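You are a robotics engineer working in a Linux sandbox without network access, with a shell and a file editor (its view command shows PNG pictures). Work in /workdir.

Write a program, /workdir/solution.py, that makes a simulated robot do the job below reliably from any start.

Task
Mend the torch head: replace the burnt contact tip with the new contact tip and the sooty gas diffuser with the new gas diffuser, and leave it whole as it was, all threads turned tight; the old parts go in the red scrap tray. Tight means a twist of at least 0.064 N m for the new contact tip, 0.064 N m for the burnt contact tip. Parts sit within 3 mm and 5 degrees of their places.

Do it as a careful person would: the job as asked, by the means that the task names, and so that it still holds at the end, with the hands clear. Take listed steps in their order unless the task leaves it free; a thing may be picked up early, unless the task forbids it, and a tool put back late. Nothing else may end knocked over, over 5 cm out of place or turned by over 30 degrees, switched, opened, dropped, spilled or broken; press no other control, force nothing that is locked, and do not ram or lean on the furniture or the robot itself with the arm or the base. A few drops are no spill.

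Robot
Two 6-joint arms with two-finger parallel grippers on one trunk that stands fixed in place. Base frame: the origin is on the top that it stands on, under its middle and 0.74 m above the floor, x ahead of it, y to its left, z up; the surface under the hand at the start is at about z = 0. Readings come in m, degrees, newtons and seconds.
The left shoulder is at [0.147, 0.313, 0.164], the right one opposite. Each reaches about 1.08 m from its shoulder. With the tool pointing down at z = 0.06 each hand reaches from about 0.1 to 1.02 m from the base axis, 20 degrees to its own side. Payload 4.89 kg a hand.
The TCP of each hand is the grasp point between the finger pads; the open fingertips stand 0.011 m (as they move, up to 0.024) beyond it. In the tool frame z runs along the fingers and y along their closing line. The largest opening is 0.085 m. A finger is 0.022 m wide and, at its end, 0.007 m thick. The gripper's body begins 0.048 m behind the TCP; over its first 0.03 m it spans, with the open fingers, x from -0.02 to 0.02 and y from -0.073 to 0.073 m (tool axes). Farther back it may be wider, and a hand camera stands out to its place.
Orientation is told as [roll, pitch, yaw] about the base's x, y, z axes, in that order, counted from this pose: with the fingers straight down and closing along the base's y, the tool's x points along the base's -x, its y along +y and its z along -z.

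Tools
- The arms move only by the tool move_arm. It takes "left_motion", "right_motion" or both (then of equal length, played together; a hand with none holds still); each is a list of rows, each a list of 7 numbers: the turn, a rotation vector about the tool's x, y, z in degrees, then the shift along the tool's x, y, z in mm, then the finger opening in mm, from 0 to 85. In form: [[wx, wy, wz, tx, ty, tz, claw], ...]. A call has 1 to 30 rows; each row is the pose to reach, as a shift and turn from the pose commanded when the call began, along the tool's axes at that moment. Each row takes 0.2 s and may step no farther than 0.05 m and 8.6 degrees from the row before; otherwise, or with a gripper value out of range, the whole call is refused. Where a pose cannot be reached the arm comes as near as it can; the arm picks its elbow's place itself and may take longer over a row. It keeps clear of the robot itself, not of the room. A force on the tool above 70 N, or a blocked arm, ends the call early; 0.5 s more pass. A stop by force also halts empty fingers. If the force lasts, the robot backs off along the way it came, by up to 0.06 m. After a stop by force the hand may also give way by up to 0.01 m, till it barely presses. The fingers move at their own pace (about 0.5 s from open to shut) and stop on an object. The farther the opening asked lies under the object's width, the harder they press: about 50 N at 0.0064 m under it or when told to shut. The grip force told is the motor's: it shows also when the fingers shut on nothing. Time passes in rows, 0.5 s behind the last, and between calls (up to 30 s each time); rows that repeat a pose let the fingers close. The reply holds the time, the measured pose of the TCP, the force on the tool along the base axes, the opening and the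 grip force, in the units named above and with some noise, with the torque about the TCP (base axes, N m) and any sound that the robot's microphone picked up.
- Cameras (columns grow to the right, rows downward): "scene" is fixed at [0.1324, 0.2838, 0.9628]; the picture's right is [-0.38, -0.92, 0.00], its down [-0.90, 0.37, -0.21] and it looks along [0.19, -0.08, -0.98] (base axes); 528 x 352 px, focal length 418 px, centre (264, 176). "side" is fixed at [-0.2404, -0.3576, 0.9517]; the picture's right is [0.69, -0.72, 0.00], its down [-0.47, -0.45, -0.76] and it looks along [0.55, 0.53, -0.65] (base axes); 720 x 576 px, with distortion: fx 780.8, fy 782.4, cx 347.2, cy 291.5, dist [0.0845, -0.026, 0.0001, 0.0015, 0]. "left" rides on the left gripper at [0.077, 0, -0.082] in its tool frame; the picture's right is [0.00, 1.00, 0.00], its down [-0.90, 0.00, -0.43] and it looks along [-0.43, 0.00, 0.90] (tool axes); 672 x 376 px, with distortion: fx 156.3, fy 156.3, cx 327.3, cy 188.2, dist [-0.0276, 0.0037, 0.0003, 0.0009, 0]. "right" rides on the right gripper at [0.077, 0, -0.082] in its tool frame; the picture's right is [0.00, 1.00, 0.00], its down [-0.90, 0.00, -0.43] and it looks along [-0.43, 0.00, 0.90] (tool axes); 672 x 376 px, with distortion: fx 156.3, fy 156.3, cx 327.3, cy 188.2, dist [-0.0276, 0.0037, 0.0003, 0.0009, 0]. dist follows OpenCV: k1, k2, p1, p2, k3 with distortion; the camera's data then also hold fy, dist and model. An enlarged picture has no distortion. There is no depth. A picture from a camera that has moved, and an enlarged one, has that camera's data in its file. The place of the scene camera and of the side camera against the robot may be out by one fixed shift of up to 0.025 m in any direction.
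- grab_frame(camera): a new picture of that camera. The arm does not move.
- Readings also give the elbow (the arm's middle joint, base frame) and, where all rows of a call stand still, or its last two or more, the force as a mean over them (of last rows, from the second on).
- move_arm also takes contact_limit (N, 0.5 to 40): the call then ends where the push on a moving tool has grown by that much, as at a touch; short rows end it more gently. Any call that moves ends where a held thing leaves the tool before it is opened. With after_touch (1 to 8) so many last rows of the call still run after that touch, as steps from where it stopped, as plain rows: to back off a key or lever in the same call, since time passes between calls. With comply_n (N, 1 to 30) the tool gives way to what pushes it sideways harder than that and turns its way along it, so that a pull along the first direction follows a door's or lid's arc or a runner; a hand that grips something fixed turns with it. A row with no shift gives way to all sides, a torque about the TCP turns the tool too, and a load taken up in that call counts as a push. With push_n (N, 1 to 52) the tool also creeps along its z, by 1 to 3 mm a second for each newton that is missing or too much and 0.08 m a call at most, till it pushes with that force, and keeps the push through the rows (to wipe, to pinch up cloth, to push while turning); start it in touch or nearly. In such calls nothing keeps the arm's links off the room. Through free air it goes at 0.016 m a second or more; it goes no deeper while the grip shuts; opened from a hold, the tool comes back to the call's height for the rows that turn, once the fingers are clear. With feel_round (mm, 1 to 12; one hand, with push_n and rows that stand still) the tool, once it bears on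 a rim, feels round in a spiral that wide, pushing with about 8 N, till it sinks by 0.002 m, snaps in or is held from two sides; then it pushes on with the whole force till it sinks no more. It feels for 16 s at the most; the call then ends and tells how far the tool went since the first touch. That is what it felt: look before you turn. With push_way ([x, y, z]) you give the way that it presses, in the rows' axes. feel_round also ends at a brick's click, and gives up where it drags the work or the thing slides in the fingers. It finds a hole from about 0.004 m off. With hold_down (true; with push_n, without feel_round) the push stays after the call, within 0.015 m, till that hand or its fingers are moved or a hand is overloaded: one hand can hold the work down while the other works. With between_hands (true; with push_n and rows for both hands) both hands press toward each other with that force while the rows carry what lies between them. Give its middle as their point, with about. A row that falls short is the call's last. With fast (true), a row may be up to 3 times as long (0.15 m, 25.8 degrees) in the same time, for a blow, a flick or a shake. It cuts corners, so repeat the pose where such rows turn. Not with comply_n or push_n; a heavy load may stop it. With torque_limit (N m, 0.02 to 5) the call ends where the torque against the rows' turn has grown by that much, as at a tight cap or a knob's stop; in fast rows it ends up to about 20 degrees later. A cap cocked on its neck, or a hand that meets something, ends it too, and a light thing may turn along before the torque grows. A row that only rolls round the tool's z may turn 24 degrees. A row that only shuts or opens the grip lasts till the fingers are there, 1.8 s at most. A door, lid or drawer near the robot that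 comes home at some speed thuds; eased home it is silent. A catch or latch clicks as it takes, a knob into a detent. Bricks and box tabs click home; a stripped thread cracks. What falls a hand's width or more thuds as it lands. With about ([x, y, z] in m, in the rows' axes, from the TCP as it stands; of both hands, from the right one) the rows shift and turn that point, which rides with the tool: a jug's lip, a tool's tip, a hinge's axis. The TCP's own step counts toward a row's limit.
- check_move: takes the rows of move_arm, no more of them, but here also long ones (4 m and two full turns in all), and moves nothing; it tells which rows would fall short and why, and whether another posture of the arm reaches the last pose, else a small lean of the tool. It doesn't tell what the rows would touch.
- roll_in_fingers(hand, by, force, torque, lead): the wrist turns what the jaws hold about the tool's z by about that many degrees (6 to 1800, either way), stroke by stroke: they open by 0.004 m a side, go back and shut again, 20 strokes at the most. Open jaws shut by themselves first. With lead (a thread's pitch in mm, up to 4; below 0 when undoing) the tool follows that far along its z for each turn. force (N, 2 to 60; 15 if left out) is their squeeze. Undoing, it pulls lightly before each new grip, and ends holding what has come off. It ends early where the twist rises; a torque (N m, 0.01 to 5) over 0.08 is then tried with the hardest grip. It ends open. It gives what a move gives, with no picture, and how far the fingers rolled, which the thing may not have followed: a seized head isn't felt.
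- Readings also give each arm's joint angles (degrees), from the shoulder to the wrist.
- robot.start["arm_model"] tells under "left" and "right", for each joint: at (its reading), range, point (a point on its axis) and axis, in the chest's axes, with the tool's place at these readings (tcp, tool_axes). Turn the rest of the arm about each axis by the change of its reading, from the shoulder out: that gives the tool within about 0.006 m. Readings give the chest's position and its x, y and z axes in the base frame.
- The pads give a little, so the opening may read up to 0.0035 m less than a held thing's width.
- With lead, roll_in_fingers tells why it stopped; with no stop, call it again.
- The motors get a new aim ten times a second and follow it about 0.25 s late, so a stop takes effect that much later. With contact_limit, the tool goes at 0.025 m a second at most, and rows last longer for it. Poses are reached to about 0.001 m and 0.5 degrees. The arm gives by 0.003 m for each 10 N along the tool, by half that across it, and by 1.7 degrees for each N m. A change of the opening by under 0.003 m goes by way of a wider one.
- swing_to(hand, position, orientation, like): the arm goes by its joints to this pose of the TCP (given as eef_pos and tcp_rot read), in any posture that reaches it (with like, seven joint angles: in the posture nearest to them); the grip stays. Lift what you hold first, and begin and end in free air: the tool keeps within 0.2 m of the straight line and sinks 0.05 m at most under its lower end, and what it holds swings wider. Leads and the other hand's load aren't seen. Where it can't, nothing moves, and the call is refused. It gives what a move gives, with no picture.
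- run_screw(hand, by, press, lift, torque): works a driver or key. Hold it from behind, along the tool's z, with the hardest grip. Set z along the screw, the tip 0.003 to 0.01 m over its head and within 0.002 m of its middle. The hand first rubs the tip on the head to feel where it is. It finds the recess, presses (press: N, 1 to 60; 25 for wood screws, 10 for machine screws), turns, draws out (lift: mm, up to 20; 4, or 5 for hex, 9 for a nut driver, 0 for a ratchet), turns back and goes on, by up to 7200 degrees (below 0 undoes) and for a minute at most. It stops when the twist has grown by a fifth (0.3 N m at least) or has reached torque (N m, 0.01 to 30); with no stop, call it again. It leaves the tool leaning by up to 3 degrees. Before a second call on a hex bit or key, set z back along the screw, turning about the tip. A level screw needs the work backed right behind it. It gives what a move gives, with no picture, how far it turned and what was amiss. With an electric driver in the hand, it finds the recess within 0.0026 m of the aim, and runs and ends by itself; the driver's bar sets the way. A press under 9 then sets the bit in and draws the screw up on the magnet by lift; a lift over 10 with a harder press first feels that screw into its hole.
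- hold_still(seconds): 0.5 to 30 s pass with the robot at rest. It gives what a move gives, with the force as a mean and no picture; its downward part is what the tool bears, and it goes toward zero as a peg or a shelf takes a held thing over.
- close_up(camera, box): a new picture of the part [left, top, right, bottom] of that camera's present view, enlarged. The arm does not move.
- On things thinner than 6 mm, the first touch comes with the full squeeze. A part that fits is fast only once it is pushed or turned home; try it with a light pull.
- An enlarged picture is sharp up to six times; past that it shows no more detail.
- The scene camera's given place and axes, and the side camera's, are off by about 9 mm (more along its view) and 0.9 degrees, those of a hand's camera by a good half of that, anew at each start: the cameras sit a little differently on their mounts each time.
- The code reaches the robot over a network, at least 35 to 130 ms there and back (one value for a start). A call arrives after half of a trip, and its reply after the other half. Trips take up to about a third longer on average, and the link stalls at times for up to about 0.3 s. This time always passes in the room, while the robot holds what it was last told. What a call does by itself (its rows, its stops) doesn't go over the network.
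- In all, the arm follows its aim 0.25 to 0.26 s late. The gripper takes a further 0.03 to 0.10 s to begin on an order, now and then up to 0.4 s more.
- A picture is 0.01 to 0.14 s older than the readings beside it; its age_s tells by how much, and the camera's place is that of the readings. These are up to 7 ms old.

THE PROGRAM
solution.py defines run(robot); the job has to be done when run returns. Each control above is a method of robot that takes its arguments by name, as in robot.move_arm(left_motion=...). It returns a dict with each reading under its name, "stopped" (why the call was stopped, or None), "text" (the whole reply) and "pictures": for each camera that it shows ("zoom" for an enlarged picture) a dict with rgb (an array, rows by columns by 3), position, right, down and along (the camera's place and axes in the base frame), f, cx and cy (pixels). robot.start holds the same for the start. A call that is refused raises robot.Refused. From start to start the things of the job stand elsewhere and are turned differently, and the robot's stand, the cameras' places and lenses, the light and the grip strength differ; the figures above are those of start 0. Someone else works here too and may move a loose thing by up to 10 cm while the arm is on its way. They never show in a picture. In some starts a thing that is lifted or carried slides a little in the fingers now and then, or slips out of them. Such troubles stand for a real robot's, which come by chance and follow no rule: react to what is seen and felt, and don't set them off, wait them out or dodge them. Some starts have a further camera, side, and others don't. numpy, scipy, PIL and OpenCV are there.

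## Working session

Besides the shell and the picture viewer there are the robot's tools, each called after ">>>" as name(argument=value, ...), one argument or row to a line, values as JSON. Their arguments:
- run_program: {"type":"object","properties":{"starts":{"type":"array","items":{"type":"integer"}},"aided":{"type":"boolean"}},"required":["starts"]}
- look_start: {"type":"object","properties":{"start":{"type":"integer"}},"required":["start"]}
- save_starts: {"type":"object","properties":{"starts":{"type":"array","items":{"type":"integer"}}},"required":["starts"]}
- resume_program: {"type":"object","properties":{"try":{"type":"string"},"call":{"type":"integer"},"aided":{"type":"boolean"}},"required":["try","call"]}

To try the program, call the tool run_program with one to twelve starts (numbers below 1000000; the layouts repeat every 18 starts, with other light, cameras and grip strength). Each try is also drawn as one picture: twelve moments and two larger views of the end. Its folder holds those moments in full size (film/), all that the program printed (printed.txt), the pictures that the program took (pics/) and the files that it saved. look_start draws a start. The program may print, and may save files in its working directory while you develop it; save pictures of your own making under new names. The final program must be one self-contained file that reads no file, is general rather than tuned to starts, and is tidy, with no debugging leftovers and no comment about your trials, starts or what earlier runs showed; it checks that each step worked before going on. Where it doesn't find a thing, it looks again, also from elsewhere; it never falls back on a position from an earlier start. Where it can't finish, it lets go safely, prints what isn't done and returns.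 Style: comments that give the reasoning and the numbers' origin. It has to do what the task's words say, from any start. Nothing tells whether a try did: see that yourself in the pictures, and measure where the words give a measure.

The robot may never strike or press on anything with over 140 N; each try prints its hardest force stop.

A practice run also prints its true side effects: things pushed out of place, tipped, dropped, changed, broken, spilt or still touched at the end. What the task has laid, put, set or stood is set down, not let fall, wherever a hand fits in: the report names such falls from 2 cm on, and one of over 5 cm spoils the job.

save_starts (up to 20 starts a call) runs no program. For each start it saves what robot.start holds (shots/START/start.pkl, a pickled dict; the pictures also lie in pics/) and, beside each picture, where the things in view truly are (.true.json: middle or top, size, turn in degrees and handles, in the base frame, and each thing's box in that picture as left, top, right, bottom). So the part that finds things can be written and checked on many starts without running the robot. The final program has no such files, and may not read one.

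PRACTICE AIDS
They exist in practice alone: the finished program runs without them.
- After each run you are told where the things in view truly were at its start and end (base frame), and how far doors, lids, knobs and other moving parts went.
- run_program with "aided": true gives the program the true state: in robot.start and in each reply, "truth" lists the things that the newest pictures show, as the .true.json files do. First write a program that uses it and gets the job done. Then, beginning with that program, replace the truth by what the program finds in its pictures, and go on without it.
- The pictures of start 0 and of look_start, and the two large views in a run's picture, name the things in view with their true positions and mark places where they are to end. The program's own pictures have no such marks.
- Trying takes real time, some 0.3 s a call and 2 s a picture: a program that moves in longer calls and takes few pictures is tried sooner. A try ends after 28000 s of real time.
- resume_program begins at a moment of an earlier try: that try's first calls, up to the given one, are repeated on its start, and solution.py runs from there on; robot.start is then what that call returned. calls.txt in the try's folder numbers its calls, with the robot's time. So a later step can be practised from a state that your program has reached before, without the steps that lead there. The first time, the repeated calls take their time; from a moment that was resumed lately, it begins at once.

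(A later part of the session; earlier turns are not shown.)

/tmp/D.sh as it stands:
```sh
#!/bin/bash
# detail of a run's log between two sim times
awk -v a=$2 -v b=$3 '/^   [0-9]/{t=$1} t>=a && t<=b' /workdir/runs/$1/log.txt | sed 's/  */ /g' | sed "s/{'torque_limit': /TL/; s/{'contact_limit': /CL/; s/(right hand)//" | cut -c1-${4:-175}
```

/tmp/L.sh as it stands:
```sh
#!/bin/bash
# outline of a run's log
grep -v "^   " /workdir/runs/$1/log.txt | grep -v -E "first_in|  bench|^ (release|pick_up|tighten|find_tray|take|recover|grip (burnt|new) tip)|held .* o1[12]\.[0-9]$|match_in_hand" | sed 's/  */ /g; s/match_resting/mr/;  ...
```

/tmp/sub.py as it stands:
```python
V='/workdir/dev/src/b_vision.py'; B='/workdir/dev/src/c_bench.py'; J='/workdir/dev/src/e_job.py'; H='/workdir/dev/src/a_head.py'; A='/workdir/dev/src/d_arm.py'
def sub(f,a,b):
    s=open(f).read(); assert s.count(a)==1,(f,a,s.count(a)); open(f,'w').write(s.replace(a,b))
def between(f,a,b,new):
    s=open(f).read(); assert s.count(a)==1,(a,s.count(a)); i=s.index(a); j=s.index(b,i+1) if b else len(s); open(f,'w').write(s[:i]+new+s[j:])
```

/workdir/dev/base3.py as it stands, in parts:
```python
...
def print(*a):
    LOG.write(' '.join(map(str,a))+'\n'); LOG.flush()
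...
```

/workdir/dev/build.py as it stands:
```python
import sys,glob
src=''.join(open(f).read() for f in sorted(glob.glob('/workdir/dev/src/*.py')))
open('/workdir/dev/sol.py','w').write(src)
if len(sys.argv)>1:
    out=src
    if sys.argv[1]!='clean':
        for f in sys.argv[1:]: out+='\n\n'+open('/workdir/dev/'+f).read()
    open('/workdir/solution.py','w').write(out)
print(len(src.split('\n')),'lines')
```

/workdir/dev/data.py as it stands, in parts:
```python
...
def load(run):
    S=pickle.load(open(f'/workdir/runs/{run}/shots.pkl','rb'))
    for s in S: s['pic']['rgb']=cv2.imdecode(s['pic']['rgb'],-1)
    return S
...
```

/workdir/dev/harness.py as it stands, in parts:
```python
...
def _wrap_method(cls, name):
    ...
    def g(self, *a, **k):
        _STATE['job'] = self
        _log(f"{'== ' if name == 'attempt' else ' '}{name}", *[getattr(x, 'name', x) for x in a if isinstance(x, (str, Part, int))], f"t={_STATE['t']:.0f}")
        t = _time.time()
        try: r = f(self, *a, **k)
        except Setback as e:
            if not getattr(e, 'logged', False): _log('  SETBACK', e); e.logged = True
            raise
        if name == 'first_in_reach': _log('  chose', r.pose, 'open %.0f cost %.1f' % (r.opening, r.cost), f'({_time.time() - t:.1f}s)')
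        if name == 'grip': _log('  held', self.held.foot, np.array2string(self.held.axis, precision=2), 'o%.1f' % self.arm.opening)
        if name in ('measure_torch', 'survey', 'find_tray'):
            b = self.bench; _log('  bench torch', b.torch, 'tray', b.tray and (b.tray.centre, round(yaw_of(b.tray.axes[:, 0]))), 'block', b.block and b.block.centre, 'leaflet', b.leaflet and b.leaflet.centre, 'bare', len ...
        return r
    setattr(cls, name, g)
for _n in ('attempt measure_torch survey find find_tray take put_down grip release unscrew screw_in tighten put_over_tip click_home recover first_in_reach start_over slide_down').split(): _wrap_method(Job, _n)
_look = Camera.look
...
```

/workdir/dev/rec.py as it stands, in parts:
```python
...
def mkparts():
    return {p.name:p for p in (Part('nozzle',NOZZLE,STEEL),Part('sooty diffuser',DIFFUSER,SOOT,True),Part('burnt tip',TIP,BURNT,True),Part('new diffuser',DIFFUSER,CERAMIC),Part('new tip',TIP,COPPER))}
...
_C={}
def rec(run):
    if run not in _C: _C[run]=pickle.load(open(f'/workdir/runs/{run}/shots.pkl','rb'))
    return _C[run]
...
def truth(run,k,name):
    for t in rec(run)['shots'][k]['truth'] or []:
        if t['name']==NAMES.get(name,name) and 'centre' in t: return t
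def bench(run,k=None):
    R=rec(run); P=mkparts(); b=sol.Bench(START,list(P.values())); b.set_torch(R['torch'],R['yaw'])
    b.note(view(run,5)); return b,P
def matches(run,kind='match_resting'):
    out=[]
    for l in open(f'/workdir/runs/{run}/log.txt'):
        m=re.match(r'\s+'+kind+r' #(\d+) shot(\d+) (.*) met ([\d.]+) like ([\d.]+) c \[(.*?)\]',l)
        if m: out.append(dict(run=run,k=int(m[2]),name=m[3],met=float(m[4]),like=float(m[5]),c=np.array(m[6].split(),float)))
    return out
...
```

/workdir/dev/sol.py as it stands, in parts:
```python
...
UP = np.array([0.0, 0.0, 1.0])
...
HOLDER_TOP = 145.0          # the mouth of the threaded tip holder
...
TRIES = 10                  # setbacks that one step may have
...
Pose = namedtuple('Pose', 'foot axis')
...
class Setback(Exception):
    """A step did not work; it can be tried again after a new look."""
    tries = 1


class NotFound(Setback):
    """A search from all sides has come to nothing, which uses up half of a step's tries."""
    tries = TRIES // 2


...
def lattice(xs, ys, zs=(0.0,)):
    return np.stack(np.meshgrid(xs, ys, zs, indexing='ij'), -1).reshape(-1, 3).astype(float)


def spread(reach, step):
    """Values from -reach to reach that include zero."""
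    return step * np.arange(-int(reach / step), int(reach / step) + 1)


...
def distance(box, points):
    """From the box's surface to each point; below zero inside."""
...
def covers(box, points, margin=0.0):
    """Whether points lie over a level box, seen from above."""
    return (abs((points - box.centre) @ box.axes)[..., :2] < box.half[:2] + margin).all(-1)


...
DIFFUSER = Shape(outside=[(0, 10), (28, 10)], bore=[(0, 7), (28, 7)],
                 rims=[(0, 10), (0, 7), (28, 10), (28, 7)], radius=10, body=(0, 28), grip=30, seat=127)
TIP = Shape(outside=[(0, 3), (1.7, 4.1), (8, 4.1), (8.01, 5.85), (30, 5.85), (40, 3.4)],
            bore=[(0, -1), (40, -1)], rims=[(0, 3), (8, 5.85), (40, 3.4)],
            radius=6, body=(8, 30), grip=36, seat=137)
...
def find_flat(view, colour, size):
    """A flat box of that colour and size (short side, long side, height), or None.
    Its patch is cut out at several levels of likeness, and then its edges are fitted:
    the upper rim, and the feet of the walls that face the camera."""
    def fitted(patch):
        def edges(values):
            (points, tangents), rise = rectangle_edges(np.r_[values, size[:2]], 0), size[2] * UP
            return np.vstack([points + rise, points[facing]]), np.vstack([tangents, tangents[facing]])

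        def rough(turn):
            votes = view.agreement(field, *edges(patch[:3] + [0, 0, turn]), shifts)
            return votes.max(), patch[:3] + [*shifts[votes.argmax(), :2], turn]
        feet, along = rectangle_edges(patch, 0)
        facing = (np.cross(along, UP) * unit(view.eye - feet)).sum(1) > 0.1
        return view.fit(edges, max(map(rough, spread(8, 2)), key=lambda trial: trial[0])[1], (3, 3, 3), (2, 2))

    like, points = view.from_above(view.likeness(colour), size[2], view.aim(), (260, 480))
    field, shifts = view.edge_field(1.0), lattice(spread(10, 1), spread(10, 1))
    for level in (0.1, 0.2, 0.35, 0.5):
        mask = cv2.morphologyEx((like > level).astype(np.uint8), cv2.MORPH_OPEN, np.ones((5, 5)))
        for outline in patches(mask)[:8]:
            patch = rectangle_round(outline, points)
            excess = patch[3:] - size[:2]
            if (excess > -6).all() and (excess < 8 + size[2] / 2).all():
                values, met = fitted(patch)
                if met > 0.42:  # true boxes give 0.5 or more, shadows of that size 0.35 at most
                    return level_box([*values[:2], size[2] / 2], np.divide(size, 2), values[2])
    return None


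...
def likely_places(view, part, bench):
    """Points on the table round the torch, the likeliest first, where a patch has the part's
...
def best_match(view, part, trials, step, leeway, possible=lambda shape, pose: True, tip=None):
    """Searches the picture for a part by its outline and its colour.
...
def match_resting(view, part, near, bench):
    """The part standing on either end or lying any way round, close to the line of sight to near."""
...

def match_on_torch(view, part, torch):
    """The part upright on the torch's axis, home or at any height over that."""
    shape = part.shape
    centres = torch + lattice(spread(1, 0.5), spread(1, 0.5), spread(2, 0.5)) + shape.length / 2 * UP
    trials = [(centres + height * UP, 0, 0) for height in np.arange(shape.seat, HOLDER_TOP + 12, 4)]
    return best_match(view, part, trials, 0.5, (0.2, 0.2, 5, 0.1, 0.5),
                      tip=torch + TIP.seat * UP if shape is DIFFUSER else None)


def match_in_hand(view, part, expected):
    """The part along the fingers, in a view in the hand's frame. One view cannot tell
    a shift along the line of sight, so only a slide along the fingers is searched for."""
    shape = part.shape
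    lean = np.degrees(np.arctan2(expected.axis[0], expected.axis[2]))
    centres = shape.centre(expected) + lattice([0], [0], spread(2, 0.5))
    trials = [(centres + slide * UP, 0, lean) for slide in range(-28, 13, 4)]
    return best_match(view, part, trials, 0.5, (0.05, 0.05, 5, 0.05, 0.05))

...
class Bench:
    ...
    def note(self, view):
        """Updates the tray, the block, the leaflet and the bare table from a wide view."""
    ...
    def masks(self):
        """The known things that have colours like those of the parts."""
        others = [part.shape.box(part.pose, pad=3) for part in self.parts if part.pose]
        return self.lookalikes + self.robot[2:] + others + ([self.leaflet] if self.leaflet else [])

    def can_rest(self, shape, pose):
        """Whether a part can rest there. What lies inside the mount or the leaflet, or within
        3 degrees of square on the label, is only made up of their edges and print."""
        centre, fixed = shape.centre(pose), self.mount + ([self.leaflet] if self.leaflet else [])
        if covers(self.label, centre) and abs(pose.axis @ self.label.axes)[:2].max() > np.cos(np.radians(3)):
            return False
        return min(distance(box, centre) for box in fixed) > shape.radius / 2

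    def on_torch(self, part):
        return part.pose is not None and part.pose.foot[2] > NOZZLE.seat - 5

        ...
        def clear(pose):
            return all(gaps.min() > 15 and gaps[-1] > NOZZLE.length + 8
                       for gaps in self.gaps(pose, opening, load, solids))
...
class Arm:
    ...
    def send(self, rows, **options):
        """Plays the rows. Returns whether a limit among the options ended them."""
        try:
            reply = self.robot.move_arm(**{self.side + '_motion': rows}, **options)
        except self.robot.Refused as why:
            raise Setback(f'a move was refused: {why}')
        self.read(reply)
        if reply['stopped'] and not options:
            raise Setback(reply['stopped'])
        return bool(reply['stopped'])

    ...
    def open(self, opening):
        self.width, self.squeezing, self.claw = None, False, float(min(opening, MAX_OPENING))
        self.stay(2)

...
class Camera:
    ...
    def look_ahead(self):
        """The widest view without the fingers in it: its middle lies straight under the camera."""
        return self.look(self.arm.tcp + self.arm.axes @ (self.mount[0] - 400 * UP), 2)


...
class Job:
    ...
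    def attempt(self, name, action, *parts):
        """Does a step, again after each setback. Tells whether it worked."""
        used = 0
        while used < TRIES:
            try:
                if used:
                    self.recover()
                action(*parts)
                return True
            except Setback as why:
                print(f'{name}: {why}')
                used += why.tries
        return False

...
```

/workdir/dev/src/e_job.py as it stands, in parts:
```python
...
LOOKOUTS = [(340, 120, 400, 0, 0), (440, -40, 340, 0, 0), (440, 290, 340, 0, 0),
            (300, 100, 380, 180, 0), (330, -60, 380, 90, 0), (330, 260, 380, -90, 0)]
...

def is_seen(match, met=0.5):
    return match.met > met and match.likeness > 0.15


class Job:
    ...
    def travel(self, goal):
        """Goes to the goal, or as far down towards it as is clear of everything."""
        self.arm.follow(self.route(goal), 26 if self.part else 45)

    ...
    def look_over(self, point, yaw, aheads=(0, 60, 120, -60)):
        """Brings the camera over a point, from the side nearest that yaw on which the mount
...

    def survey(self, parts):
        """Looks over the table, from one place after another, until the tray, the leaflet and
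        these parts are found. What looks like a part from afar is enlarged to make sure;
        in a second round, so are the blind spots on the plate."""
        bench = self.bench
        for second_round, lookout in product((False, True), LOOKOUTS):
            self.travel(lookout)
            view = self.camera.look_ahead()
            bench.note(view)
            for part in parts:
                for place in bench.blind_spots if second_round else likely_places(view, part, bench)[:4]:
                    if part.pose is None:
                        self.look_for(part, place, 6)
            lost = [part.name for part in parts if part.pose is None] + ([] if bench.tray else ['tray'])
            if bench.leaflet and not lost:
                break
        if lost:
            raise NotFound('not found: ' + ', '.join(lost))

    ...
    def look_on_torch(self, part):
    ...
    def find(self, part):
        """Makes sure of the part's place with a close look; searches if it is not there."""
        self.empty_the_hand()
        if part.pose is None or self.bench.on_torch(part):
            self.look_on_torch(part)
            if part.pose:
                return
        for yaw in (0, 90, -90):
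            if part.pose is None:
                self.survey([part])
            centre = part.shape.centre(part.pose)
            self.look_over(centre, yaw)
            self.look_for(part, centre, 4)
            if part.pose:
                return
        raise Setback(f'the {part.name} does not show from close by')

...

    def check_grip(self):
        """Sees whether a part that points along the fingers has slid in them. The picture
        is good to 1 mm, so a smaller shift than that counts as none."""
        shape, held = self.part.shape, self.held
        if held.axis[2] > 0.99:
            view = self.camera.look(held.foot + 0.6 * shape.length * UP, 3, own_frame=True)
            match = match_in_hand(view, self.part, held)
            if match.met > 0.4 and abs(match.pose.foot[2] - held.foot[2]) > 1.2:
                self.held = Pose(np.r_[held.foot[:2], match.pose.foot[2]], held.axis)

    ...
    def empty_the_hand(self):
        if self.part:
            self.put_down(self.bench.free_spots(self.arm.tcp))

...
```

```bash
cd /workdir; /tmp/L.sh 029_start21 | sed -n '/t=213/,/t=1225/p' | awk '!/^ mr/ || ($6>0.5 && $8>0.15)' | head -24; echo ...; /tmp/L.sh 029_start25 | awk '!/^ mr/ || ($6>0.5 && $8>0.15)' | sed -n '/INJECTED/,$p' | head -16; echo ...;  /tmp/L.sh 029_start31 | sed -n '/t=374/,/t=608/p' | awk '!/^ mr/ || ($7>0.4 && $9>0.05)' | head -20
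```

```text
== attempt PICK nozzle t=213
 find nozzle t=213
 mt #9 shot16 nozzle met 0.44 like 0.19 c [384.8 94.6 159.7] [ 0. -0. 1.] err [-0.2 1.6 1.7] tilt 3 (0.5s)
 survey t=216
 mr #36 shot54 nozzle met 0.61 like 0.23 c [378. 109.7 21.5] [1. 0. 0.02] err [ -7. 16.7 -136.5] tilt 3 (2.4s)
 chose [378. 109.7 219.5 0. 0. ] open 37 cost 0.0 (3.2s)
 survey t=371
 mr #67 shot96 nozzle met 0.63 like 0.23 c [377.6 110.5 21.5] [1. 0. 0.02] err [ -7.4 17.5 -136.5] tilt 3 (3.2s)
 chose [377.6 110.5 219.5 -0. 0. ] open 37 cost 0.0 (7.7s)
 survey t=531
 mr #96 shot136 nozzle met 0.62 like 0.22 c [378.1 110.8 21.5] [1. 0. 0.02] err [ -6.9 17.8 -136.5] tilt 3 (4.9s)
 chose [378.1 110.8 219.5 -90. 0. ] open 37 cost 0.0 (5.0s)
 SETBACK the nozzle does not show from close by
 find nozzle t=713
 mt #98 shot138 nozzle met 0.39 like 0.25 c [386.2 94.4 156.4] [ 0. -0. 1.] err [ 1.2 1.4 -1.6] tilt 3 (0.3s)
 survey t=717
 mr #126 shot177 nozzle met 0.61 like 0.24 c [379.5 110.6 21.5] [ 1. -0. 0.02] err [ -5.5 17.6 -136.5] tilt 3 (3.0s)
 chose [379.5 110.6 219.5 -0. 0. ] open 37 cost 0.0 (3.2s)
 survey t=875
 mr #156 shot218 nozzle met 0.62 like 0.23 c [377.7 110.5 21.5] [ 1. -0.01 0.01] err [ -7.3 17.5 -136.5] tilt 3 (2.1s)
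 chose [377.7 110.5 219.5 0. 0. ] open 37 cost 0.0 (5.2s)
 survey t=1037
 mr #185 shot258 nozzle met 0.61 like 0.24 c [377.6 110.1 21.5] [ 1. -0. 0.01] err [ -8.4 17.1 -135.5] tilt 3 (1.4s)
 chose [377.6 110.1 219.5 -90. 0. ] open 37 cost 0.0 (3.0s)
...
 INJECTED drop of the nozzle in row 0 of 10
 (dropped) the part has slipped out of the fingers
== attempt PICK nozzle t=75
 find nozzle t=75
 mt #3 shot9 nozzle met 0.29 like 0.41 c [384.1 94. 165. ] [ 0. -0. 1.] err [-1.9 1. 7. ] tilt 4 (0.3s)
 survey t=78
 mr #37 shot54 nozzle met 0.60 like 0.22 c [376.9 109.8 21.5] [1. 0.01 0. ] err [ -9.1 16.8 -136.5] tilt 4 (1.5s)
 chose [376.9 109.8 219.5 0. 0. ] open 37 cost 0.0 (2.3s)
 survey t=249
 mr #70 shot98 nozzle met 0.63 like 0.25 c [379. 109.6 21.5] [1. 0. 0.] err [ -7. 16.6 -136.5] tilt 3 (1.3s)
 chose [379. 109.6 219.5 -45. 0. ] open 37 cost 0.0 (5.2s)
 survey t=422
 mr #106 shot145 nozzle met 0.62 like 0.24 c [379. 109.4 21.5] [1. 0. 0.01] err [ -7. 16.4 -136.5] tilt 3 (3.2s)
 chose [379. 109.4 219.5 -90. 0. ] open 37 cost 0.0 (4.9s)
 SETBACK the nozzle does not show from close by
 find nozzle t=614
...
== attempt PICK sooty diffuser t=374
 find sooty diffuser t=374
 mt #17 shot26 sooty diffuser met 0.48 like 0.03 c [334.9 145.1 139.1] [-0. 0. 1.] err [ 5.9 -26.9 117.1] tilt 0 (0.3s)
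 survey t=376
 mr #18 shot28 sooty diffuser met 0.66 like 0.15 c [429.6 126.3 10. ] [ 0.01 -1. -0.01] err [100.6 -45.7 -12. ] tilt 0 (1.9s)
 mr #25 shot36 sooty diffuser met 0.55 like 0.06 c [299.8 243.3 10. ] [-0.99 -0.16 -0. ] err [-29.2 71.3 -12. ] tilt 0 (1.7s)
 mr #26 shot38 sooty diffuser met 0.42 like 0.18 c [435.2 163.5 10. ] [ 1. -0.05 0. ] (1.7s)
 mr #32 shot45 sooty diffuser met 0.61 like 0.07 c [299.4 148.2 18. ] [ 0.68 0.73 -0. ] err [-29.6 -23.8 -4. ] tilt 0 (1.1s)
 mr #35 shot49 sooty diffuser met 0.55 like 0.37 c [189.3 42.6 10. ] [ 0.86 0.51 -0.01] err [-139.7 -129.4 -12. ] tilt 0 (1.0s)
 chose [189.3 42.6 112. -0. 0. ] open 30 cost 0.0 (1.6s)
 survey t=456
 mr #37 shot52 sooty diffuser met 0.66 like 0.15 c [429. 126.3 10. ] [ 0.01 -1. -0.01] err [100. -45.7 -12. ] tilt 0 (1.0s)
 mr #39 shot54 sooty diffuser met 0.41 like 0.10 c [161.4 100. 10. ] [-0.12 0.99 0. ] (1.0s)
 mr #40 shot55 sooty diffuser met 0.73 like 0.06 c [426.8 154.1 10. ] [ 0.01 -1. -0.01] err [ 97.8 -17.9 -12. ] tilt 0 (1.0s)
 mr #45 shot62 sooty diffuser met 0.42 like 0.22 c [435.3 163.2 10. ] [ 1. -0.04 0. ] (1.1s)
 mr #57 shot77 sooty diffuser met 0.45 like 0.13 c [422.9 161.7 10. ] [0.93 0.37 0. ] err [ 93.9 -10.3 -12. ] tilt 0 (2.6s)
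 mr #62 shot83 sooty diffuser met 0.41 like 0.19 c [324.7 171.9 18. ] [1. 0.01 0. ] err [-4.3 -0.1 -4. ] tilt 0 (1.8s)
 mr #64 shot85 sooty diffuser met 0.78 like 0.59 c [329.5 171.8 22. ] [-0. 0. -1.] err [ 0.5 -0.2 0. ] tilt 0 (1.1s)
 chose [329.5 171.8 220. 45. 0. ] open 30 cost 0.0 (3.8s)
 mr #65 shot86 sooty diffuser met 0.80 like 0.58 c [329.5 171.4 22. ] [-0. -0. 1.] err [ 0.5 -0.6 0. ] tilt 0 (0.8s)
```

```bash
cd /workdir && cat > /tmp/ed6.py <<'EOF'
import sys; sys.path.insert(0,'/tmp')
from sub import *
between(J,"    def survey(self, parts):","    def check_grip(self):",
'''    def look_round(self):
        """Goes to the lookouts in turn, and yields each with its wide view."""
        for lookout in LOOKOUTS:
            self.travel(lookout)
            view = self.camera.look_ahead()
            self.bench.note(view)
            yield lookout, view

    def sightings(self, part):
        """Searches the table, and yields each time that the part seems to be found. What has
        its colour is enlarged to make sure; in a second round, so are the blind spots."""
        for second_round in (False, True):
            for lookout, view in self.look_round():
                for place in self.bench.blind_spots if second_round else likely_places(view, part, self.bench)[:4]:
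                    if self.shows_at(part, place, 6):
                        yield True
                        self.travel(lookout)

    def take_stock(self):
        """Finds all that the job needs, and all that the arm must keep clear of, before it begins."""
        if not any(self.bench.tray and self.bench.leaflet for _ in self.look_round()):
            self.find_tray()
        for part in (self.new_tip, self.new_diffuser):
            if not any(self.sightings(part)):
                raise NotFound(f'the {part.name} is not to be found')

    def shows_at(self, part, place, zoom):
        match = match_resting(self.camera.look(place, zoom), part, place, self.bench)
        part.pose = match.pose if is_seen(match, 0.5) else None
        return part.pose is not None

    def shows_from_close(self, part):
        """Looks where the part is thought to be, from a second side if need be."""
        centre = part.shape.centre(part.pose)
        for yaw in (0, 90):
            self.look_over(centre, yaw)
            if self.shows_at(part, centre, 4):
                return True
        return False

    def shows_on_torch(self, part):
        torch, seat = self.bench.torch, part.shape.seat
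        self.travel(np.r_[torch + 220 * UP, 0, 0])
        view = self.camera.look(torch + 152 * UP, 4)
        part.pose = None
        for lean in (0, 3):     # a part that has fallen back on the torch leans by its play
            match = match_on_torch(view, part, torch, lean)
            if is_seen(match, 0.62):    # the bare holder has up to half of a part's edges
                # Seen from above, a height is good to 2.5 mm: what shows that near its seat is on it.
                height = seat if abs(match.pose.foot[2] - seat) < 3.5 else match.pose.foot[2]
                part.pose = Pose(torch + height * UP, UP)
                return True
        return False

    def find(self, part):
        """Makes sure of the part's place with a close look; searches if it is not there."""
        self.empty_the_hand()
        look = self.shows_on_torch if part.pose is None or self.bench.on_torch(part) else self.shows_from_close
        if not look(part) and not any(self.shows_from_close(part) for _ in self.sightings(part)):
            raise NotFound(f'the {part.name} is not to be found')

    def find_tray(self):
        """A new look at the tray, which someone may have moved."""
        last = self.bench.tray
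        if last:
            self.look_over(last.centre + 100 * UP, 0, aheads=(55, 110))
            self.bench.tray = None
            self.bench.note(self.camera.look_ahead())
        if not self.bench.tray and not any(self.bench.tray for _ in self.look_round()):
            raise NotFound('the tray is not to be found')

''')
sub(J,"""        self.look_on_torch(part)
        if part.pose is None or part.pose.foot[2] != part.shape.seat:
""","""        if not self.shows_on_torch(part) or part.pose.foot[2] != part.shape.seat:
""")
sub(J,"def is_seen(match, met=0.5):","def is_seen(match, met):")
between(V,"def match_on_torch(","def match_in_hand(",
'''def match_on_torch(view, part, torch, lean):
    """The part on the torch's axis, home or at any height over that; upright, or
    leaning any way by about so many degrees."""
    shape = part.shape
    aside = spread(1 + lean / 2, 0.5)
    centres = torch + lattice(aside, aside, spread(2, 0.5)) + shape.length / 2 * UP
    trials = [(centres + height * UP, yaw, lean) for height in np.arange(shape.seat, HOLDER_TOP + 12, 4)
              for yaw in (range(0, 360, 60) if lean else [0])]
    leeway = (0.5, 0.5, 5, 30, 2) if lean else (0.2, 0.2, 5, 0.1, 0.5)
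    return best_match(view, part, trials, 0.5, leeway, tip=torch + TIP.seat * UP if shape is DIFFUSER else None)


''')
sub(B,"""        centre, fixed = shape.centre(pose), self.mount + ([self.leaflet] if self.leaflet else [])
        if covers(self.label, centre) and abs(pose.axis @ self.label.axes)[:2].max() > np.cos(np.radians(3)):
            return False
        return min(distance(box, centre) for box in fixed) > shape.radius / 2
""","""        if covers(self.label, shape.centre(pose)) and abs(pose.axis @ self.label.axes)[:2].max() > np.cos(np.radians(3)):
            return False
        core = pose.foot + np.linspace(shape.radius, shape.length - shape.radius, 5)[:, None] * pose.axis
        return min(distance(box, core).min() for box in self.mount + self.leaflets()) > shape.radius / 2
""")
sub(B,"+ others + ([self.leaflet] if self.leaflet else [])","+ others + self.leaflets()")
EOF
python3 /tmp/ed6.py && grep -n "leaflet\b\|leaflets\|self.back" dev/src/*.py | grep -v '"""\|#'
```

```text
dev/src/a_head.py:3:The leaflet gives the order. Nozzle off (it pulls off), diffuser off, burnt tip
dev/src/b_vision.py:263:def find_leaflet(view, torch):
dev/src/c_bench.py:99:        self.torch = self.tray = self.block = self.leaflet = self.back = self.plate = self.label = None
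dev/src/c_bench.py:128:        front = find_leaflet(view, self.torch)
dev/src/c_bench.py:132:            self.leaflet = Box(front[0] + axes @ [40, 0, 150], axes, np.array([40, 215, 150]))
dev/src/c_bench.py:136:            self.back = Box(front[0] + axes @ [115, 0, 380], axes, np.array([100, 1000, 220]))
dev/src/c_bench.py:145:        return self.lookalikes + self.robot[2:] + others + self.leaflets()
dev/src/c_bench.py:153:        return min(distance(box, core).min() for box in self.mount + self.leaflets()) > shape.radius / 2
dev/src/c_bench.py:173:        solids += [box for box in (self.block, self.leaflet, self.back) if box]
dev/src/e_job.py:121:        if not any(self.bench.tray and self.bench.leaflet for _ in self.look_round()):
```

```bash
cd /workdir && cat > /tmp/ed7.py <<'EOF'
import sys; sys.path.insert(0,'/tmp')
from sub import *
sub(B,"return self.lookalikes + self.robot[2:] + others + self.leaflets()","return filter(None, self.lookalikes + self.robot[2:] + others + [self.leaflet])")
sub(B,"for box in self.mount + self.leaflets())","for box in filter(None, self.mount + [self.leaflet]))")
sub(J,"        for second_round in (False, True):\n","        part.pose = None\n        for second_round in (False, True):\n")
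Hn='/workdir/dev/harness.py'
sub(Hn,"('measure_torch', 'survey', 'find_tray')","('measure_torch', 'take_stock', 'find_tray')")
sub(Hn,"attempt measure_torch survey find","attempt measure_torch take_stock drag_out find")
EOF
python3 /tmp/ed7.py && python3 dev/build.py && cat > /tmp/s4.py <<'EOF'
import sys; sys.path.insert(0,'/workdir/dev')
from rec import *
import glob,time,os
cv2.setNumThreads(1)
out=[]
runs=sorted(os.path.basename(os.path.dirname(f)) for f in glob.glob('/workdir/runs/02[2-9]*/shots.pkl') if '026' not in f)
for r in runs[int(sys.argv[1])::2]:
    R=rec(r); P=mkparts(); n=0
    for m in matches(r,'match_on_torch'):
        T=truth(r,m['k'],m['name']); on=T is not None and np.hypot(*(1000*np.array(T['centre'][:2])-R['torch'][:2]))<5 and T['centre'][2]>.1
        if on and m['met']>0.7: continue
        n+=1
        if n>9: break
        v=view(r,m['k']); t=time.time(); M=match_on_torch(v,P[m['name']],R['torch'],3); c=P[m['name']].shape.centre(M.pose)
        out.append((m['name'],on,m['met'],m['like'],round(M.met,2),round(float(M.likeness),2),r,m['k'],(c-1000*np.array(T['centre'])).round(1).tolist() if on else None,T and T.get('tilt'),round(time.time()-t,1)))
    import rec as _r; _r._C.clear()
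pickle.dump(out,open(f'/tmp/s4_{sys.argv[1]}.pkl','wb'))
EOF
export OMP_NUM_THREADS=1; (timeout 560 python3 /tmp/s4.py 0 & timeout 560 python3 /tmp/s4.py 1; wait); python3 - <<'EOF'
import pickle
o=pickle.load(open('/tmp/s4_0.pkl','rb'))+pickle.load(open('/tmp/s4_1.pkl','rb'))
for x in o:
    if x[1]: print(x)
for n in sorted({x[0] for x in o}):
    R=sorted([x for x in o if x[0]==n and not x[1]],key=lambda x:-(x[4]+min(x[5],.2)*2))
    print(n,len(R),[(float(x[4]),x[5]) for x in R[:7]],R[0][6:8],R[0][-1])
EOF
```

```text
1649 lines
('nozzle', True, 0.57, 0.67, np.float32(0.82), 0.68, '027_start10', 35, [-0.1, 0.6, 0.4], 2, 2.3)
('nozzle', True, 0.53, 0.59, np.float32(0.58), 0.59, '027_start10', 132, [-1.7, 0.6, 1.7], 2, 2.3)
('nozzle', True, 0.56, 0.59, np.float32(0.8), 0.59, '027_start10', 233, [-0.5, 0.7, 0.9], 2, 2.4)
('nozzle', True, 0.49, 0.57, np.float32(0.78), 0.56, '027_start10', 332, [-0.2, 0.6, 0.3], 2, 2.3)
('nozzle', True, 0.53, 0.6, np.float32(0.8), 0.6, '027_start10', 431, [-0.1, 0.4, 0.7], 2, 2.2)
('nozzle', True, 0.44, 0.19, np.float32(0.93), 0.89, '029_start21', 16, [0.2, 0.2, 0.8], 3, 2.4)
('nozzle', True, 0.39, 0.25, np.float32(0.93), 0.9, '029_start21', 138, [0.7, 0.2, 0.2], 3, 2.5)
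('nozzle', True, 0.51, 0.26, np.float32(0.94), 0.87, '029_start21', 260, [-0.9, 0.3, 1.2], 3, 2.6)
('nozzle', True, 0.29, 0.41, np.float32(0.88), 0.75, '029_start25', 9, [0.2, 0.2, -0.3], 4, 2.5)
('nozzle', True, 0.36, 0.26, np.float32(0.86), 0.73, '029_start25', 147, [0.5, 0.5, -1.2], 3, 2.1)
('nozzle', True, 0.35, 0.39, np.float32(0.88), 0.69, '029_start25', 290, [0.3, 0.4, -0.8], 3, 2.3)
burnt tip 24 [(0.5699999928474426, 0.0), (0.46000000834465027, 0.05), (0.5600000023841858, 0.0), (0.5400000214576721, 0.0), (0.5400000214576721, 0.0), (0.5299999713897705, 0.0), (0.5299999713897705, 0.0)] ('029_start20', 26) 0.8
new diffuser 24 [(0.550000011920929, 0.19), (0.5199999809265137, 0.92), (0.5199999809265137, 0.22), (0.550000011920929, 0.18), (0.5099999904632568, 0.98), (0.5600000023841858, 0.17), (0.4699999988079071, 0.22)] ('029_start31', 126) 1.4
new tip 31 [(0.6399999856948853, 0.0), (0.5899999737739563, 0.0), (0.550000011920929, 0.0), (0.5400000214576721, 0.0), (0.5299999713897705, 0.0), (0.5299999713897705, 0.0), (0.5199999809265137, 0.0)] ('025_start7', 54) 1.0
nozzle 20 [(0.3799999952316284, 0.38), (0.36000001430511475, 0.44), (0.36000001430511475, 0.54), (0.36000001430511475, 0.74), (0.3499999940395355, 0.59), (0.3400000035762787, 0.42), (0.3400000035762787, 0.41)] ('029_start22', 9) 2.3
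sooty diffuser 11 [(0.44999998807907104, 0.09), (0.5600000023841858, 0.03), (0.47999998927116394, 0.06), (0.5799999833106995, 0.01), (0.5199999809265137, 0.04), (0.5799999833106995, 0.0), (0.47999998927116394, 0.05)] ('025_start7', 25) 1.6
```

```bash
cd /workdir && sed -i 's/if is_seen(match, 0.62):    # the bare holder has up to half of a part.s edges/if is_seen(match, 0.65):    # the bare holder has a good half of a small part'"'"'s edges/' dev/src/e_job.py && grep -n "0.65" dev/src/e_job.py; /tmp/L.sh 029_start20 | sed -n '/t=86$/,/t=313/p' | grep -v "^ find\|^ put_down\|^ grip" | head -22; echo;  /tmp/L.sh 029_start20 | sed -n '/t=668/,/t=740/p' | head -9; echo; /tmp/L.sh 029_start27 | sed -n '/t=339/,/t=503/p' | grep -v "^ find\|open 22 cost 0.0" | head -20; echo; /tmp/L.sh 029_start27 | sed -n '/t=1035/,/t=1120/p' | head -12
```

```text
149:            if is_seen(match, 0.65):    # the bare holder has a good half of a small part's edges
== attempt PICK nozzle t=86
 mt #4 shot10 nozzle met 0.16 like 0.87 c [386.1 95.8 192.1] [ 0. -0. 1.] err [-100.9 157.8 179.1] tilt 90 (0.6s)
 survey t=90
 mr #5 shot12 nozzle met 0.79 like 0.82 c [487. -61. 13.5] [0.29 0.96 0. ] err [0. 1. 0.5] tilt 90 (1.4s)
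 chose [487. -61. 115.5 -0. 0. ] open 37 cost 0.0 (2.2s)
 mr #6 shot13 nozzle met 0.88 like 0.96 c [487.3 -62.2 13.2] [ 0.3 0.96 -0.01] err [ 0.3 -0.2 0.2] tilt 90 (1.5s)
 SETBACK the hand finds no room there
 chose [476.1 -98.5 52. 12.8 0. ] open 0 cost 0.1 (2.4s)
 chose [476.3 -72.4 115.2 -0. 0. ] open 0 cost 0.0 (0.7s)
 mr #7 shot14 nozzle met 0.90 like 0.91 c [481.7 -71.3 13.2] [ 0.19 0.98 -0. ] err [-0.3 0.7 -0.8] tilt 90 (2.1s)
 chose [473.8 -69.8 15.1 -10.7 0. ] open 85 cost 14.1 (5.7s)
 held [ 7.3 -38. -2. ] [0. 1. 0.] o76.1
== attempt STRAIGHTEN nozzle t=162
 chose [ 297.8 -155.1 17.5 0. 0. ] open 86 cost 21.9 (3.8s)
 chose [ 306.1 -154.5 99.4 0. 0. ] open 85 cost 0.0 (0.4s)
 mr #8 shot15 nozzle met 0.74 like 0.88 c [ 306.9 -154. 12.7] [ 0.01 1. -0. ] err [-0.1 -0. -0.3] tilt 90 (2.1s)
 chose [ 306.8 -163.5 33.2 89.6 0. ] open 37 cost 10.7 (3.4s)
 held [-28.4 -0. -21.1] [1. 0. 0.] o26.3
 chose [ 300.4 -146.9 36.4 -60. 0.2] open 36 cost 20.4 (3.5s)
 chose [ 305. -154.1 114.8 -0. 0. ] open 36 cost 0.0 (0.7s)
 mr #9 shot16 nozzle met 0.84 like 0.83 c [ 304.9 -154.1 12.9] [ 0.49 -0.87 0. ] err [-0.1 -0.1 -0.1] tilt 90 (2.3s)
 chose [ 304.5 -153.4 26.8 119.5 -32. ] open 37 cost 5.2 (3.6s)

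== attempt PICK new tip t=668
 find new tip t=668
 mt #22 shot34 new tip met 0.54 like 0.00 c [384.6 95. 155.8] [0. 0. 1.] err [-34.4 116. 149.8] tilt 90 (0.3s)
 survey t=672
 mr #23 shot36 new tip met 0.94 like 0.75 c [419.5 -20.1 6. ] [ 0.66 -0.75 -0. ] err [ 0.5 0.9 -0. ] tilt 90 (4.1s)
 chose [419.5 -20.1 116. 0. 0. ] open 22 cost 0.0 (4.3s)
 mr #24 shot37 new tip met 0.86 like 0.62 c [419. -20.8 5.7] [ 0.65 -0.76 -0. ] err [ 0. 0.2 -0.3] tilt 90 (4.3s)
 chose [420.8 -22.9 27. -49.4 15. ] open 22 cost 8.5 (4.9s)
 SETBACK the fingers shut to 0.0 mm on a part of 12 mm

== attempt PICK burnt tip t=339
 mt #13 shot22 burnt tip met 0.36 like 0.00 c [334.5 143.8 160.8] [ 0. -0. 1.] err [ 3.5 -26.2 146.8] tilt 90 (0.2s)
 survey t=342
 mr #14 shot24 burnt tip met 0.72 like 0.67 c [330.8 170.2 14. ] [-0.71 -0.71 -0. ] err [-0.2 0.2 -0. ] tilt 90 (3.5s)
 mr #15 shot25 burnt tip met 0.74 like 0.28 c [330.8 170.2 14. ] [-0.71 -0.71 -0. ] err [-0.2 0.2 -0. ] tilt 90 (3.1s)
 SETBACK the hand finds no room there
 chose [335.7 191.6 43.7 105.1 55. ] open 0 cost 3.3 (7.4s)
 chose [334.6 184.7 164. 0. 0. ] open 0 cost 0.0 (1.5s)
 mr #16 shot26 burnt tip met 0.76 like 0.54 c [331.7 169.6 13.9] [-0.7 -0.71 -0. ] err [-0.3 -0.4 -0.1] tilt 90 (7.0s)
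 SETBACK the hand finds no room there
 chose [336.7 191. 43.7 105.2 55. ] open 0 cost 3.3 (8.3s)
 chose [335.6 184.1 163.9 0. 0. ] open 0 cost 0.0 (1.2s)
 mr #17 shot27 burnt tip met 0.73 like 0.51 c [333.4 172.6 13.9] [-0.77 -0.63 -0. ] err [-0.6 -0.4 -0.1] tilt 90 (2.3s)
 SETBACK the hand finds no room there
 chose [340.6 193.4 43.7 99.2 55. ] open 0 cost 3.2 (5.9s)
 chose [338.7 186.7 147.9 0. 0. ] open 0 cost 0.0 (1.4s)
 mr #18 shot28 burnt tip met 0.74 like 0.44 c [332.7 176.6 13.9] [-0.83 -0.55 -0. ] err [-0.3 -0.4 -0.1] tilt 90 (2.0s)
 chose [326.9 185.3 31.2 123.7 55. ] open 50 cost 6.7 (5.1s)
 held [ 8.1 -20. -18.2] [0. 1. 0.] o40.0
== attempt END burnt tip t=503

== attempt PICK new diffuser t=1035
 find new diffuser t=1035
 mt #37 shot51 new diffuser met 0.48 like 0.18 c [334. 145.3 145.3] [ 0. -0. 1.] err [174. 21.3 135.3] tilt 90 (0.3s)
 survey t=1039
 mr #38 shot53 new diffuser met 0.99 like 0.86 c [159.7 125. 10.2] [-0.2 -0.98 -0. ] err [-0.3 1. 0.2] tilt 90 (2.1s)
 chose [159.7 125. 112.2 0. 0. ] open 30 cost 0.0 (2.7s)
 mr #39 shot54 new diffuser met 0.99 like 0.86 c [159.9 124.3 10.2] [-0.19 -0.98 -0.01] err [-0.1 0.3 0.2] tilt 90 (1.8s)
 chose [ 162.2 135.7 27.7 -101.2 -32. ] open 30 cost 5.6 (2.9s)
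 grip new diffuser t=1068
 SETBACK the fingers shut to 8.6 mm on a part of 20 mm
 find new diffuser t=1075
 chose [159.9 124.3 112.2 0. 0. ] open 30 cost 0.0 (1.2s)
```

```bash
cd /workdir && /tmp/D.sh 029_start27 1060 1085 150 | head -24; echo; /tmp/D.sh 029_start20 705 730 150 | head -24; /tmp/L.sh 029_start20 | sed -n '/t=668/,/t=790/p' | sed -n '10,16p'
```

```text
 1060.0 mv17 [ 28.3 -22.8 98.1 -0.1 9.7 -3.2 30. ] -> [162.4 135.6 114.9] [ 0.2 -31.8 -101.1] F [-0.2 -0.5 0.6] T-0.05 o30.1 g0 
 1063.2 mv13 [ 0.2 0. 0. 32.8 -0.2 52.9 30. ] CL4.0} -> [161.9 135.2 53.2] [ -0.4 -31.6 -100.7] F [-0.2 -0.2 0.3] T0.01 o30.1 g0 
 1064.0 mv1 [-0.2 -0.3 0.3 0.4 0.2 -0.2 30. ] -> [161.9 135.3 53.2] [ 0. -32.2 -101.4] F [ 0.2 0.2 -0.2] T-0.01 o30.1 g0 
 1066.8 mv11 [-0. -0. -0. 13.6 0. 21.6 30. ] CL4.0} -> [162.3 136.3 27.5] [ -0.1 -32.2 -101.4] F [ 0.5 0. -0.2] T-0.04 o30.1 g0 
 1067.5 mv1 [-0.2 0.2 -0.2 -0.5 0. 0.1 30. ] -> [162.1 135.5 27.5] [ 0.1 -31.8 -100.9] F [0.1 0.4 0.5] T-0.03 o30.1 g0 
 grip new diffuser t=1068
 1069.1 mv4 [0. 0. 0. 0. 0. 0. 8.] -> [162.3 135.5 27.4] [ 0.1 -31.8 -100.9] F [0.1 0. 0.1] T-0.03 o8.6 g0 
 SETBACK the fingers shut to 8.6 mm on a part of 20 mm
 recover t=1069
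 1070.2 mv2 [ 0. 0. 0. 0. 0. 0. 30.] -> [162.3 135.5 27.4] [ 0.1 -31.8 -100.9] F [0.2 0.3 0.9] T-0.02 o30.4 g0 
 1071.9 mv5 [ 0.1 0. -0. -5.3 0. -8.5 30. ] -> [161.5 134.7 37.7] [ 0.1 -31.8 -100.9] F [ 0.6 -0.3 0.8] T0.01 o30.4 g0 
 1075.1 mv13 [ 0.1 0. -0. -40.1 0.8 -66.5 30. ] -> [162.9 135.7 115.2] [ 0.1 -31.7 -100.9] F [ 0.3 -0.4 -0.5] T0.02 o30.4 g0 
 find new diffuser t=1075
 first_in_reach t=1075
 chose [159.9 124.3 112.2 0. 0. ] open 30 cost 0.0 (1.2s)
 1079.7 mv17 [-27.8 23.1 -98. -8.4 -0.8 8.7 30. ] -> [161. 125.1 112.3] [-0.3 0.2 -0.2] F [0.6 1.2 0.7] T-0.05 o30.4 g0 
 1080.8 rest F [ 0.3 0.5 -0.4] T0.02
 match_resting #40 shot55 new diffuser met 0.07 like 0.00 c [178.9 129.1 10. ] axis [-0.22 0.97 0. ] err [78.9 58.1 0. ] tilt 90 (1.2s)
 survey t=1081

 706.0 mv4 [0. 0. 0. 0. 0. 0. 0.] -> [420.5 -22.6 26.8] [ 0.1 14.6 -49.5] F [-0.7 -0.7 0.7] T0.02 o0.0 g36 
 SETBACK the fingers shut to 0.0 mm on a part of 12 mm
 recover t=706
 707.1 mv2 [ 0. 0. 0. 0. 0. 0. 22.] -> [420.5 -22.6 26.8] [ 0.1 14.6 -49.5] F [ 0.1 0. -0.3] T-0.02 o22.0 g0 
 708.7 mv4 [ 0.1 -0. 0. 2.5 0. -9.7 22. ] -> [420. -22.7 37.4] [ 0. 14.6 -49.5] F [-0.7 -0.2 0.1] T0.05 o22.0 g0 
 711.9 mv13 [ -0. 0. -0. 19.3 0.4 -75. 22. ] -> [420.2 -23.7 114.2] [ -0.3 14.8 -49.6] F [-0.6 0. -0.2] T0.01 o22.0 g0 
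 find new tip t=712
 first_in_reach t=712
 chose [419. -20.8 115.7 0. 0. ] open 22 cost 0.0 (1.0s)
 714.7 mv9 [ 6.1 -14. -49.3 3.2 1. -0.7 22. ] -> [419.2 -19.1 115.1] [-0.1 -0.1 0.1] F [-0.3 0.3 -0.5] T-0.02 o22.0 g0 
 715.8 rest F [-0.2 -0.5 -0.4] T-0.02
 match_resting #25 shot38 new tip met 0.19 like 0.01 c [425. -45.9 6. ] axis [0.43 0.9 0. ] err [19. 26.1 -0. ] tilt 90 (3.4s)
 survey t=716
 723.1 mv15 [ -0.1 0.1 -0.1 78.9 138.4 -285.3 22. ] -> [340. 117.1 401.7] [ 0.3 -0.1 0.4] F [ 0.9 0.7 -0.7] T-0.02 o22.0 g0 
 724.2 rest F [ 1.3 -0.1 0.2] T-0.01
 726.5 rest F [-0.8 -0.4 0.6] T0.02
 match_resting #26 shot40 new tip met 0.91 like 0.46 c [406.1 -70.8 6. ] axis [-0.74 -0.67 0. ] err [ 0.1 1.2 -0. ] tilt 90 (2.9s)
 bench torch [385.1 94.9 0. ] tray (array([378.5, 246.6, 11. ]), 20) block [343.8 -4.1 7. ] leaflet [605.4 2.1 121.3] bare 171
 first_in_reach t=726
 chose [406.1 -70.8 116. 90. 0. ] open 22 cost 0.0 (3.5s)
 find new tip t=712
 chose [419. -20.8 115.7 0. 0. ] open 22 cost 0.0 (1.0s)
 mr #25 shot38 new tip met 0.19 like 0.01 c [425. -45.9 6. ] [0.43 0.9 0. ] err [19. 26.1 -0. ] tilt 90 (3.4s)
 survey t=716
 mr #26 shot40 new tip met 0.91 like 0.46 c [406.1 -70.8 6. ] [-0.74 -0.67 0. ] err [ 0.1 1.2 -0. ] tilt 90 (2.9s)
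 chose [406.1 -70.8 116. 90. 0. ] open 22 cost 0.0 (3.5s)
 mr #27 shot41 new tip met 0.89 like 0.63 c [405.9 -72. 5.8] [-0.74 -0.67 0. ] err [-0.1 -0. -0.2] tilt 90 (4.5s)
```

```bash
cd /workdir && cat > /tmp/ed8.py <<'EOF'
import sys; sys.path.insert(0,'/tmp')
from sub import *
sub(A,"""        try:
            reply = self.robot.move_arm(**{self.side + '_motion': rows}, **options)
        except self.robot.Refused as why:
            raise Setback(f'a move was refused: {why}')
""","""        reply = self.robot.move_arm(**{self.side + '_motion': rows}, **options)
""")
sub(J,"""            except Setback as why:
                print(f'{name}: {why}')
                used += why.tries
""","""            except (Setback, self.robot.Refused) as why:
                print(f'{name}: {why}')
                used += TRIES // 2 if isinstance(why, NotFound) else 1
""")
sub(H,"    tries = 1\n","")
sub(H,"    tries = TRIES // 2\n","")
sub(V,"if met > 0.42:  # true boxes give 0.5 or more, shadows of that size 0.35 at most","if met > 0.42:  # from afar about half of a box's edges show; a shadow has fewer")
EOF
python3 /tmp/ed8.py && python3 dev/build.py harness.py && python3 -m pyflakes dev/sol.py 2>/dev/null; awk 'length>120' dev/sol.py; cp -r dev/src dev/src_v5
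```

```text
1644 lines
                      level_box((0, 0, 20), (0, 0, 20), pad=62), level_box(other_shoulder - 80 * UP, (0, 0, 80), pad=85)]
        if covers(self.label, shape.centre(pose)) and abs(pose.axis @ self.label.axes)[:2].max() > np.cos(np.radians(3)):
```

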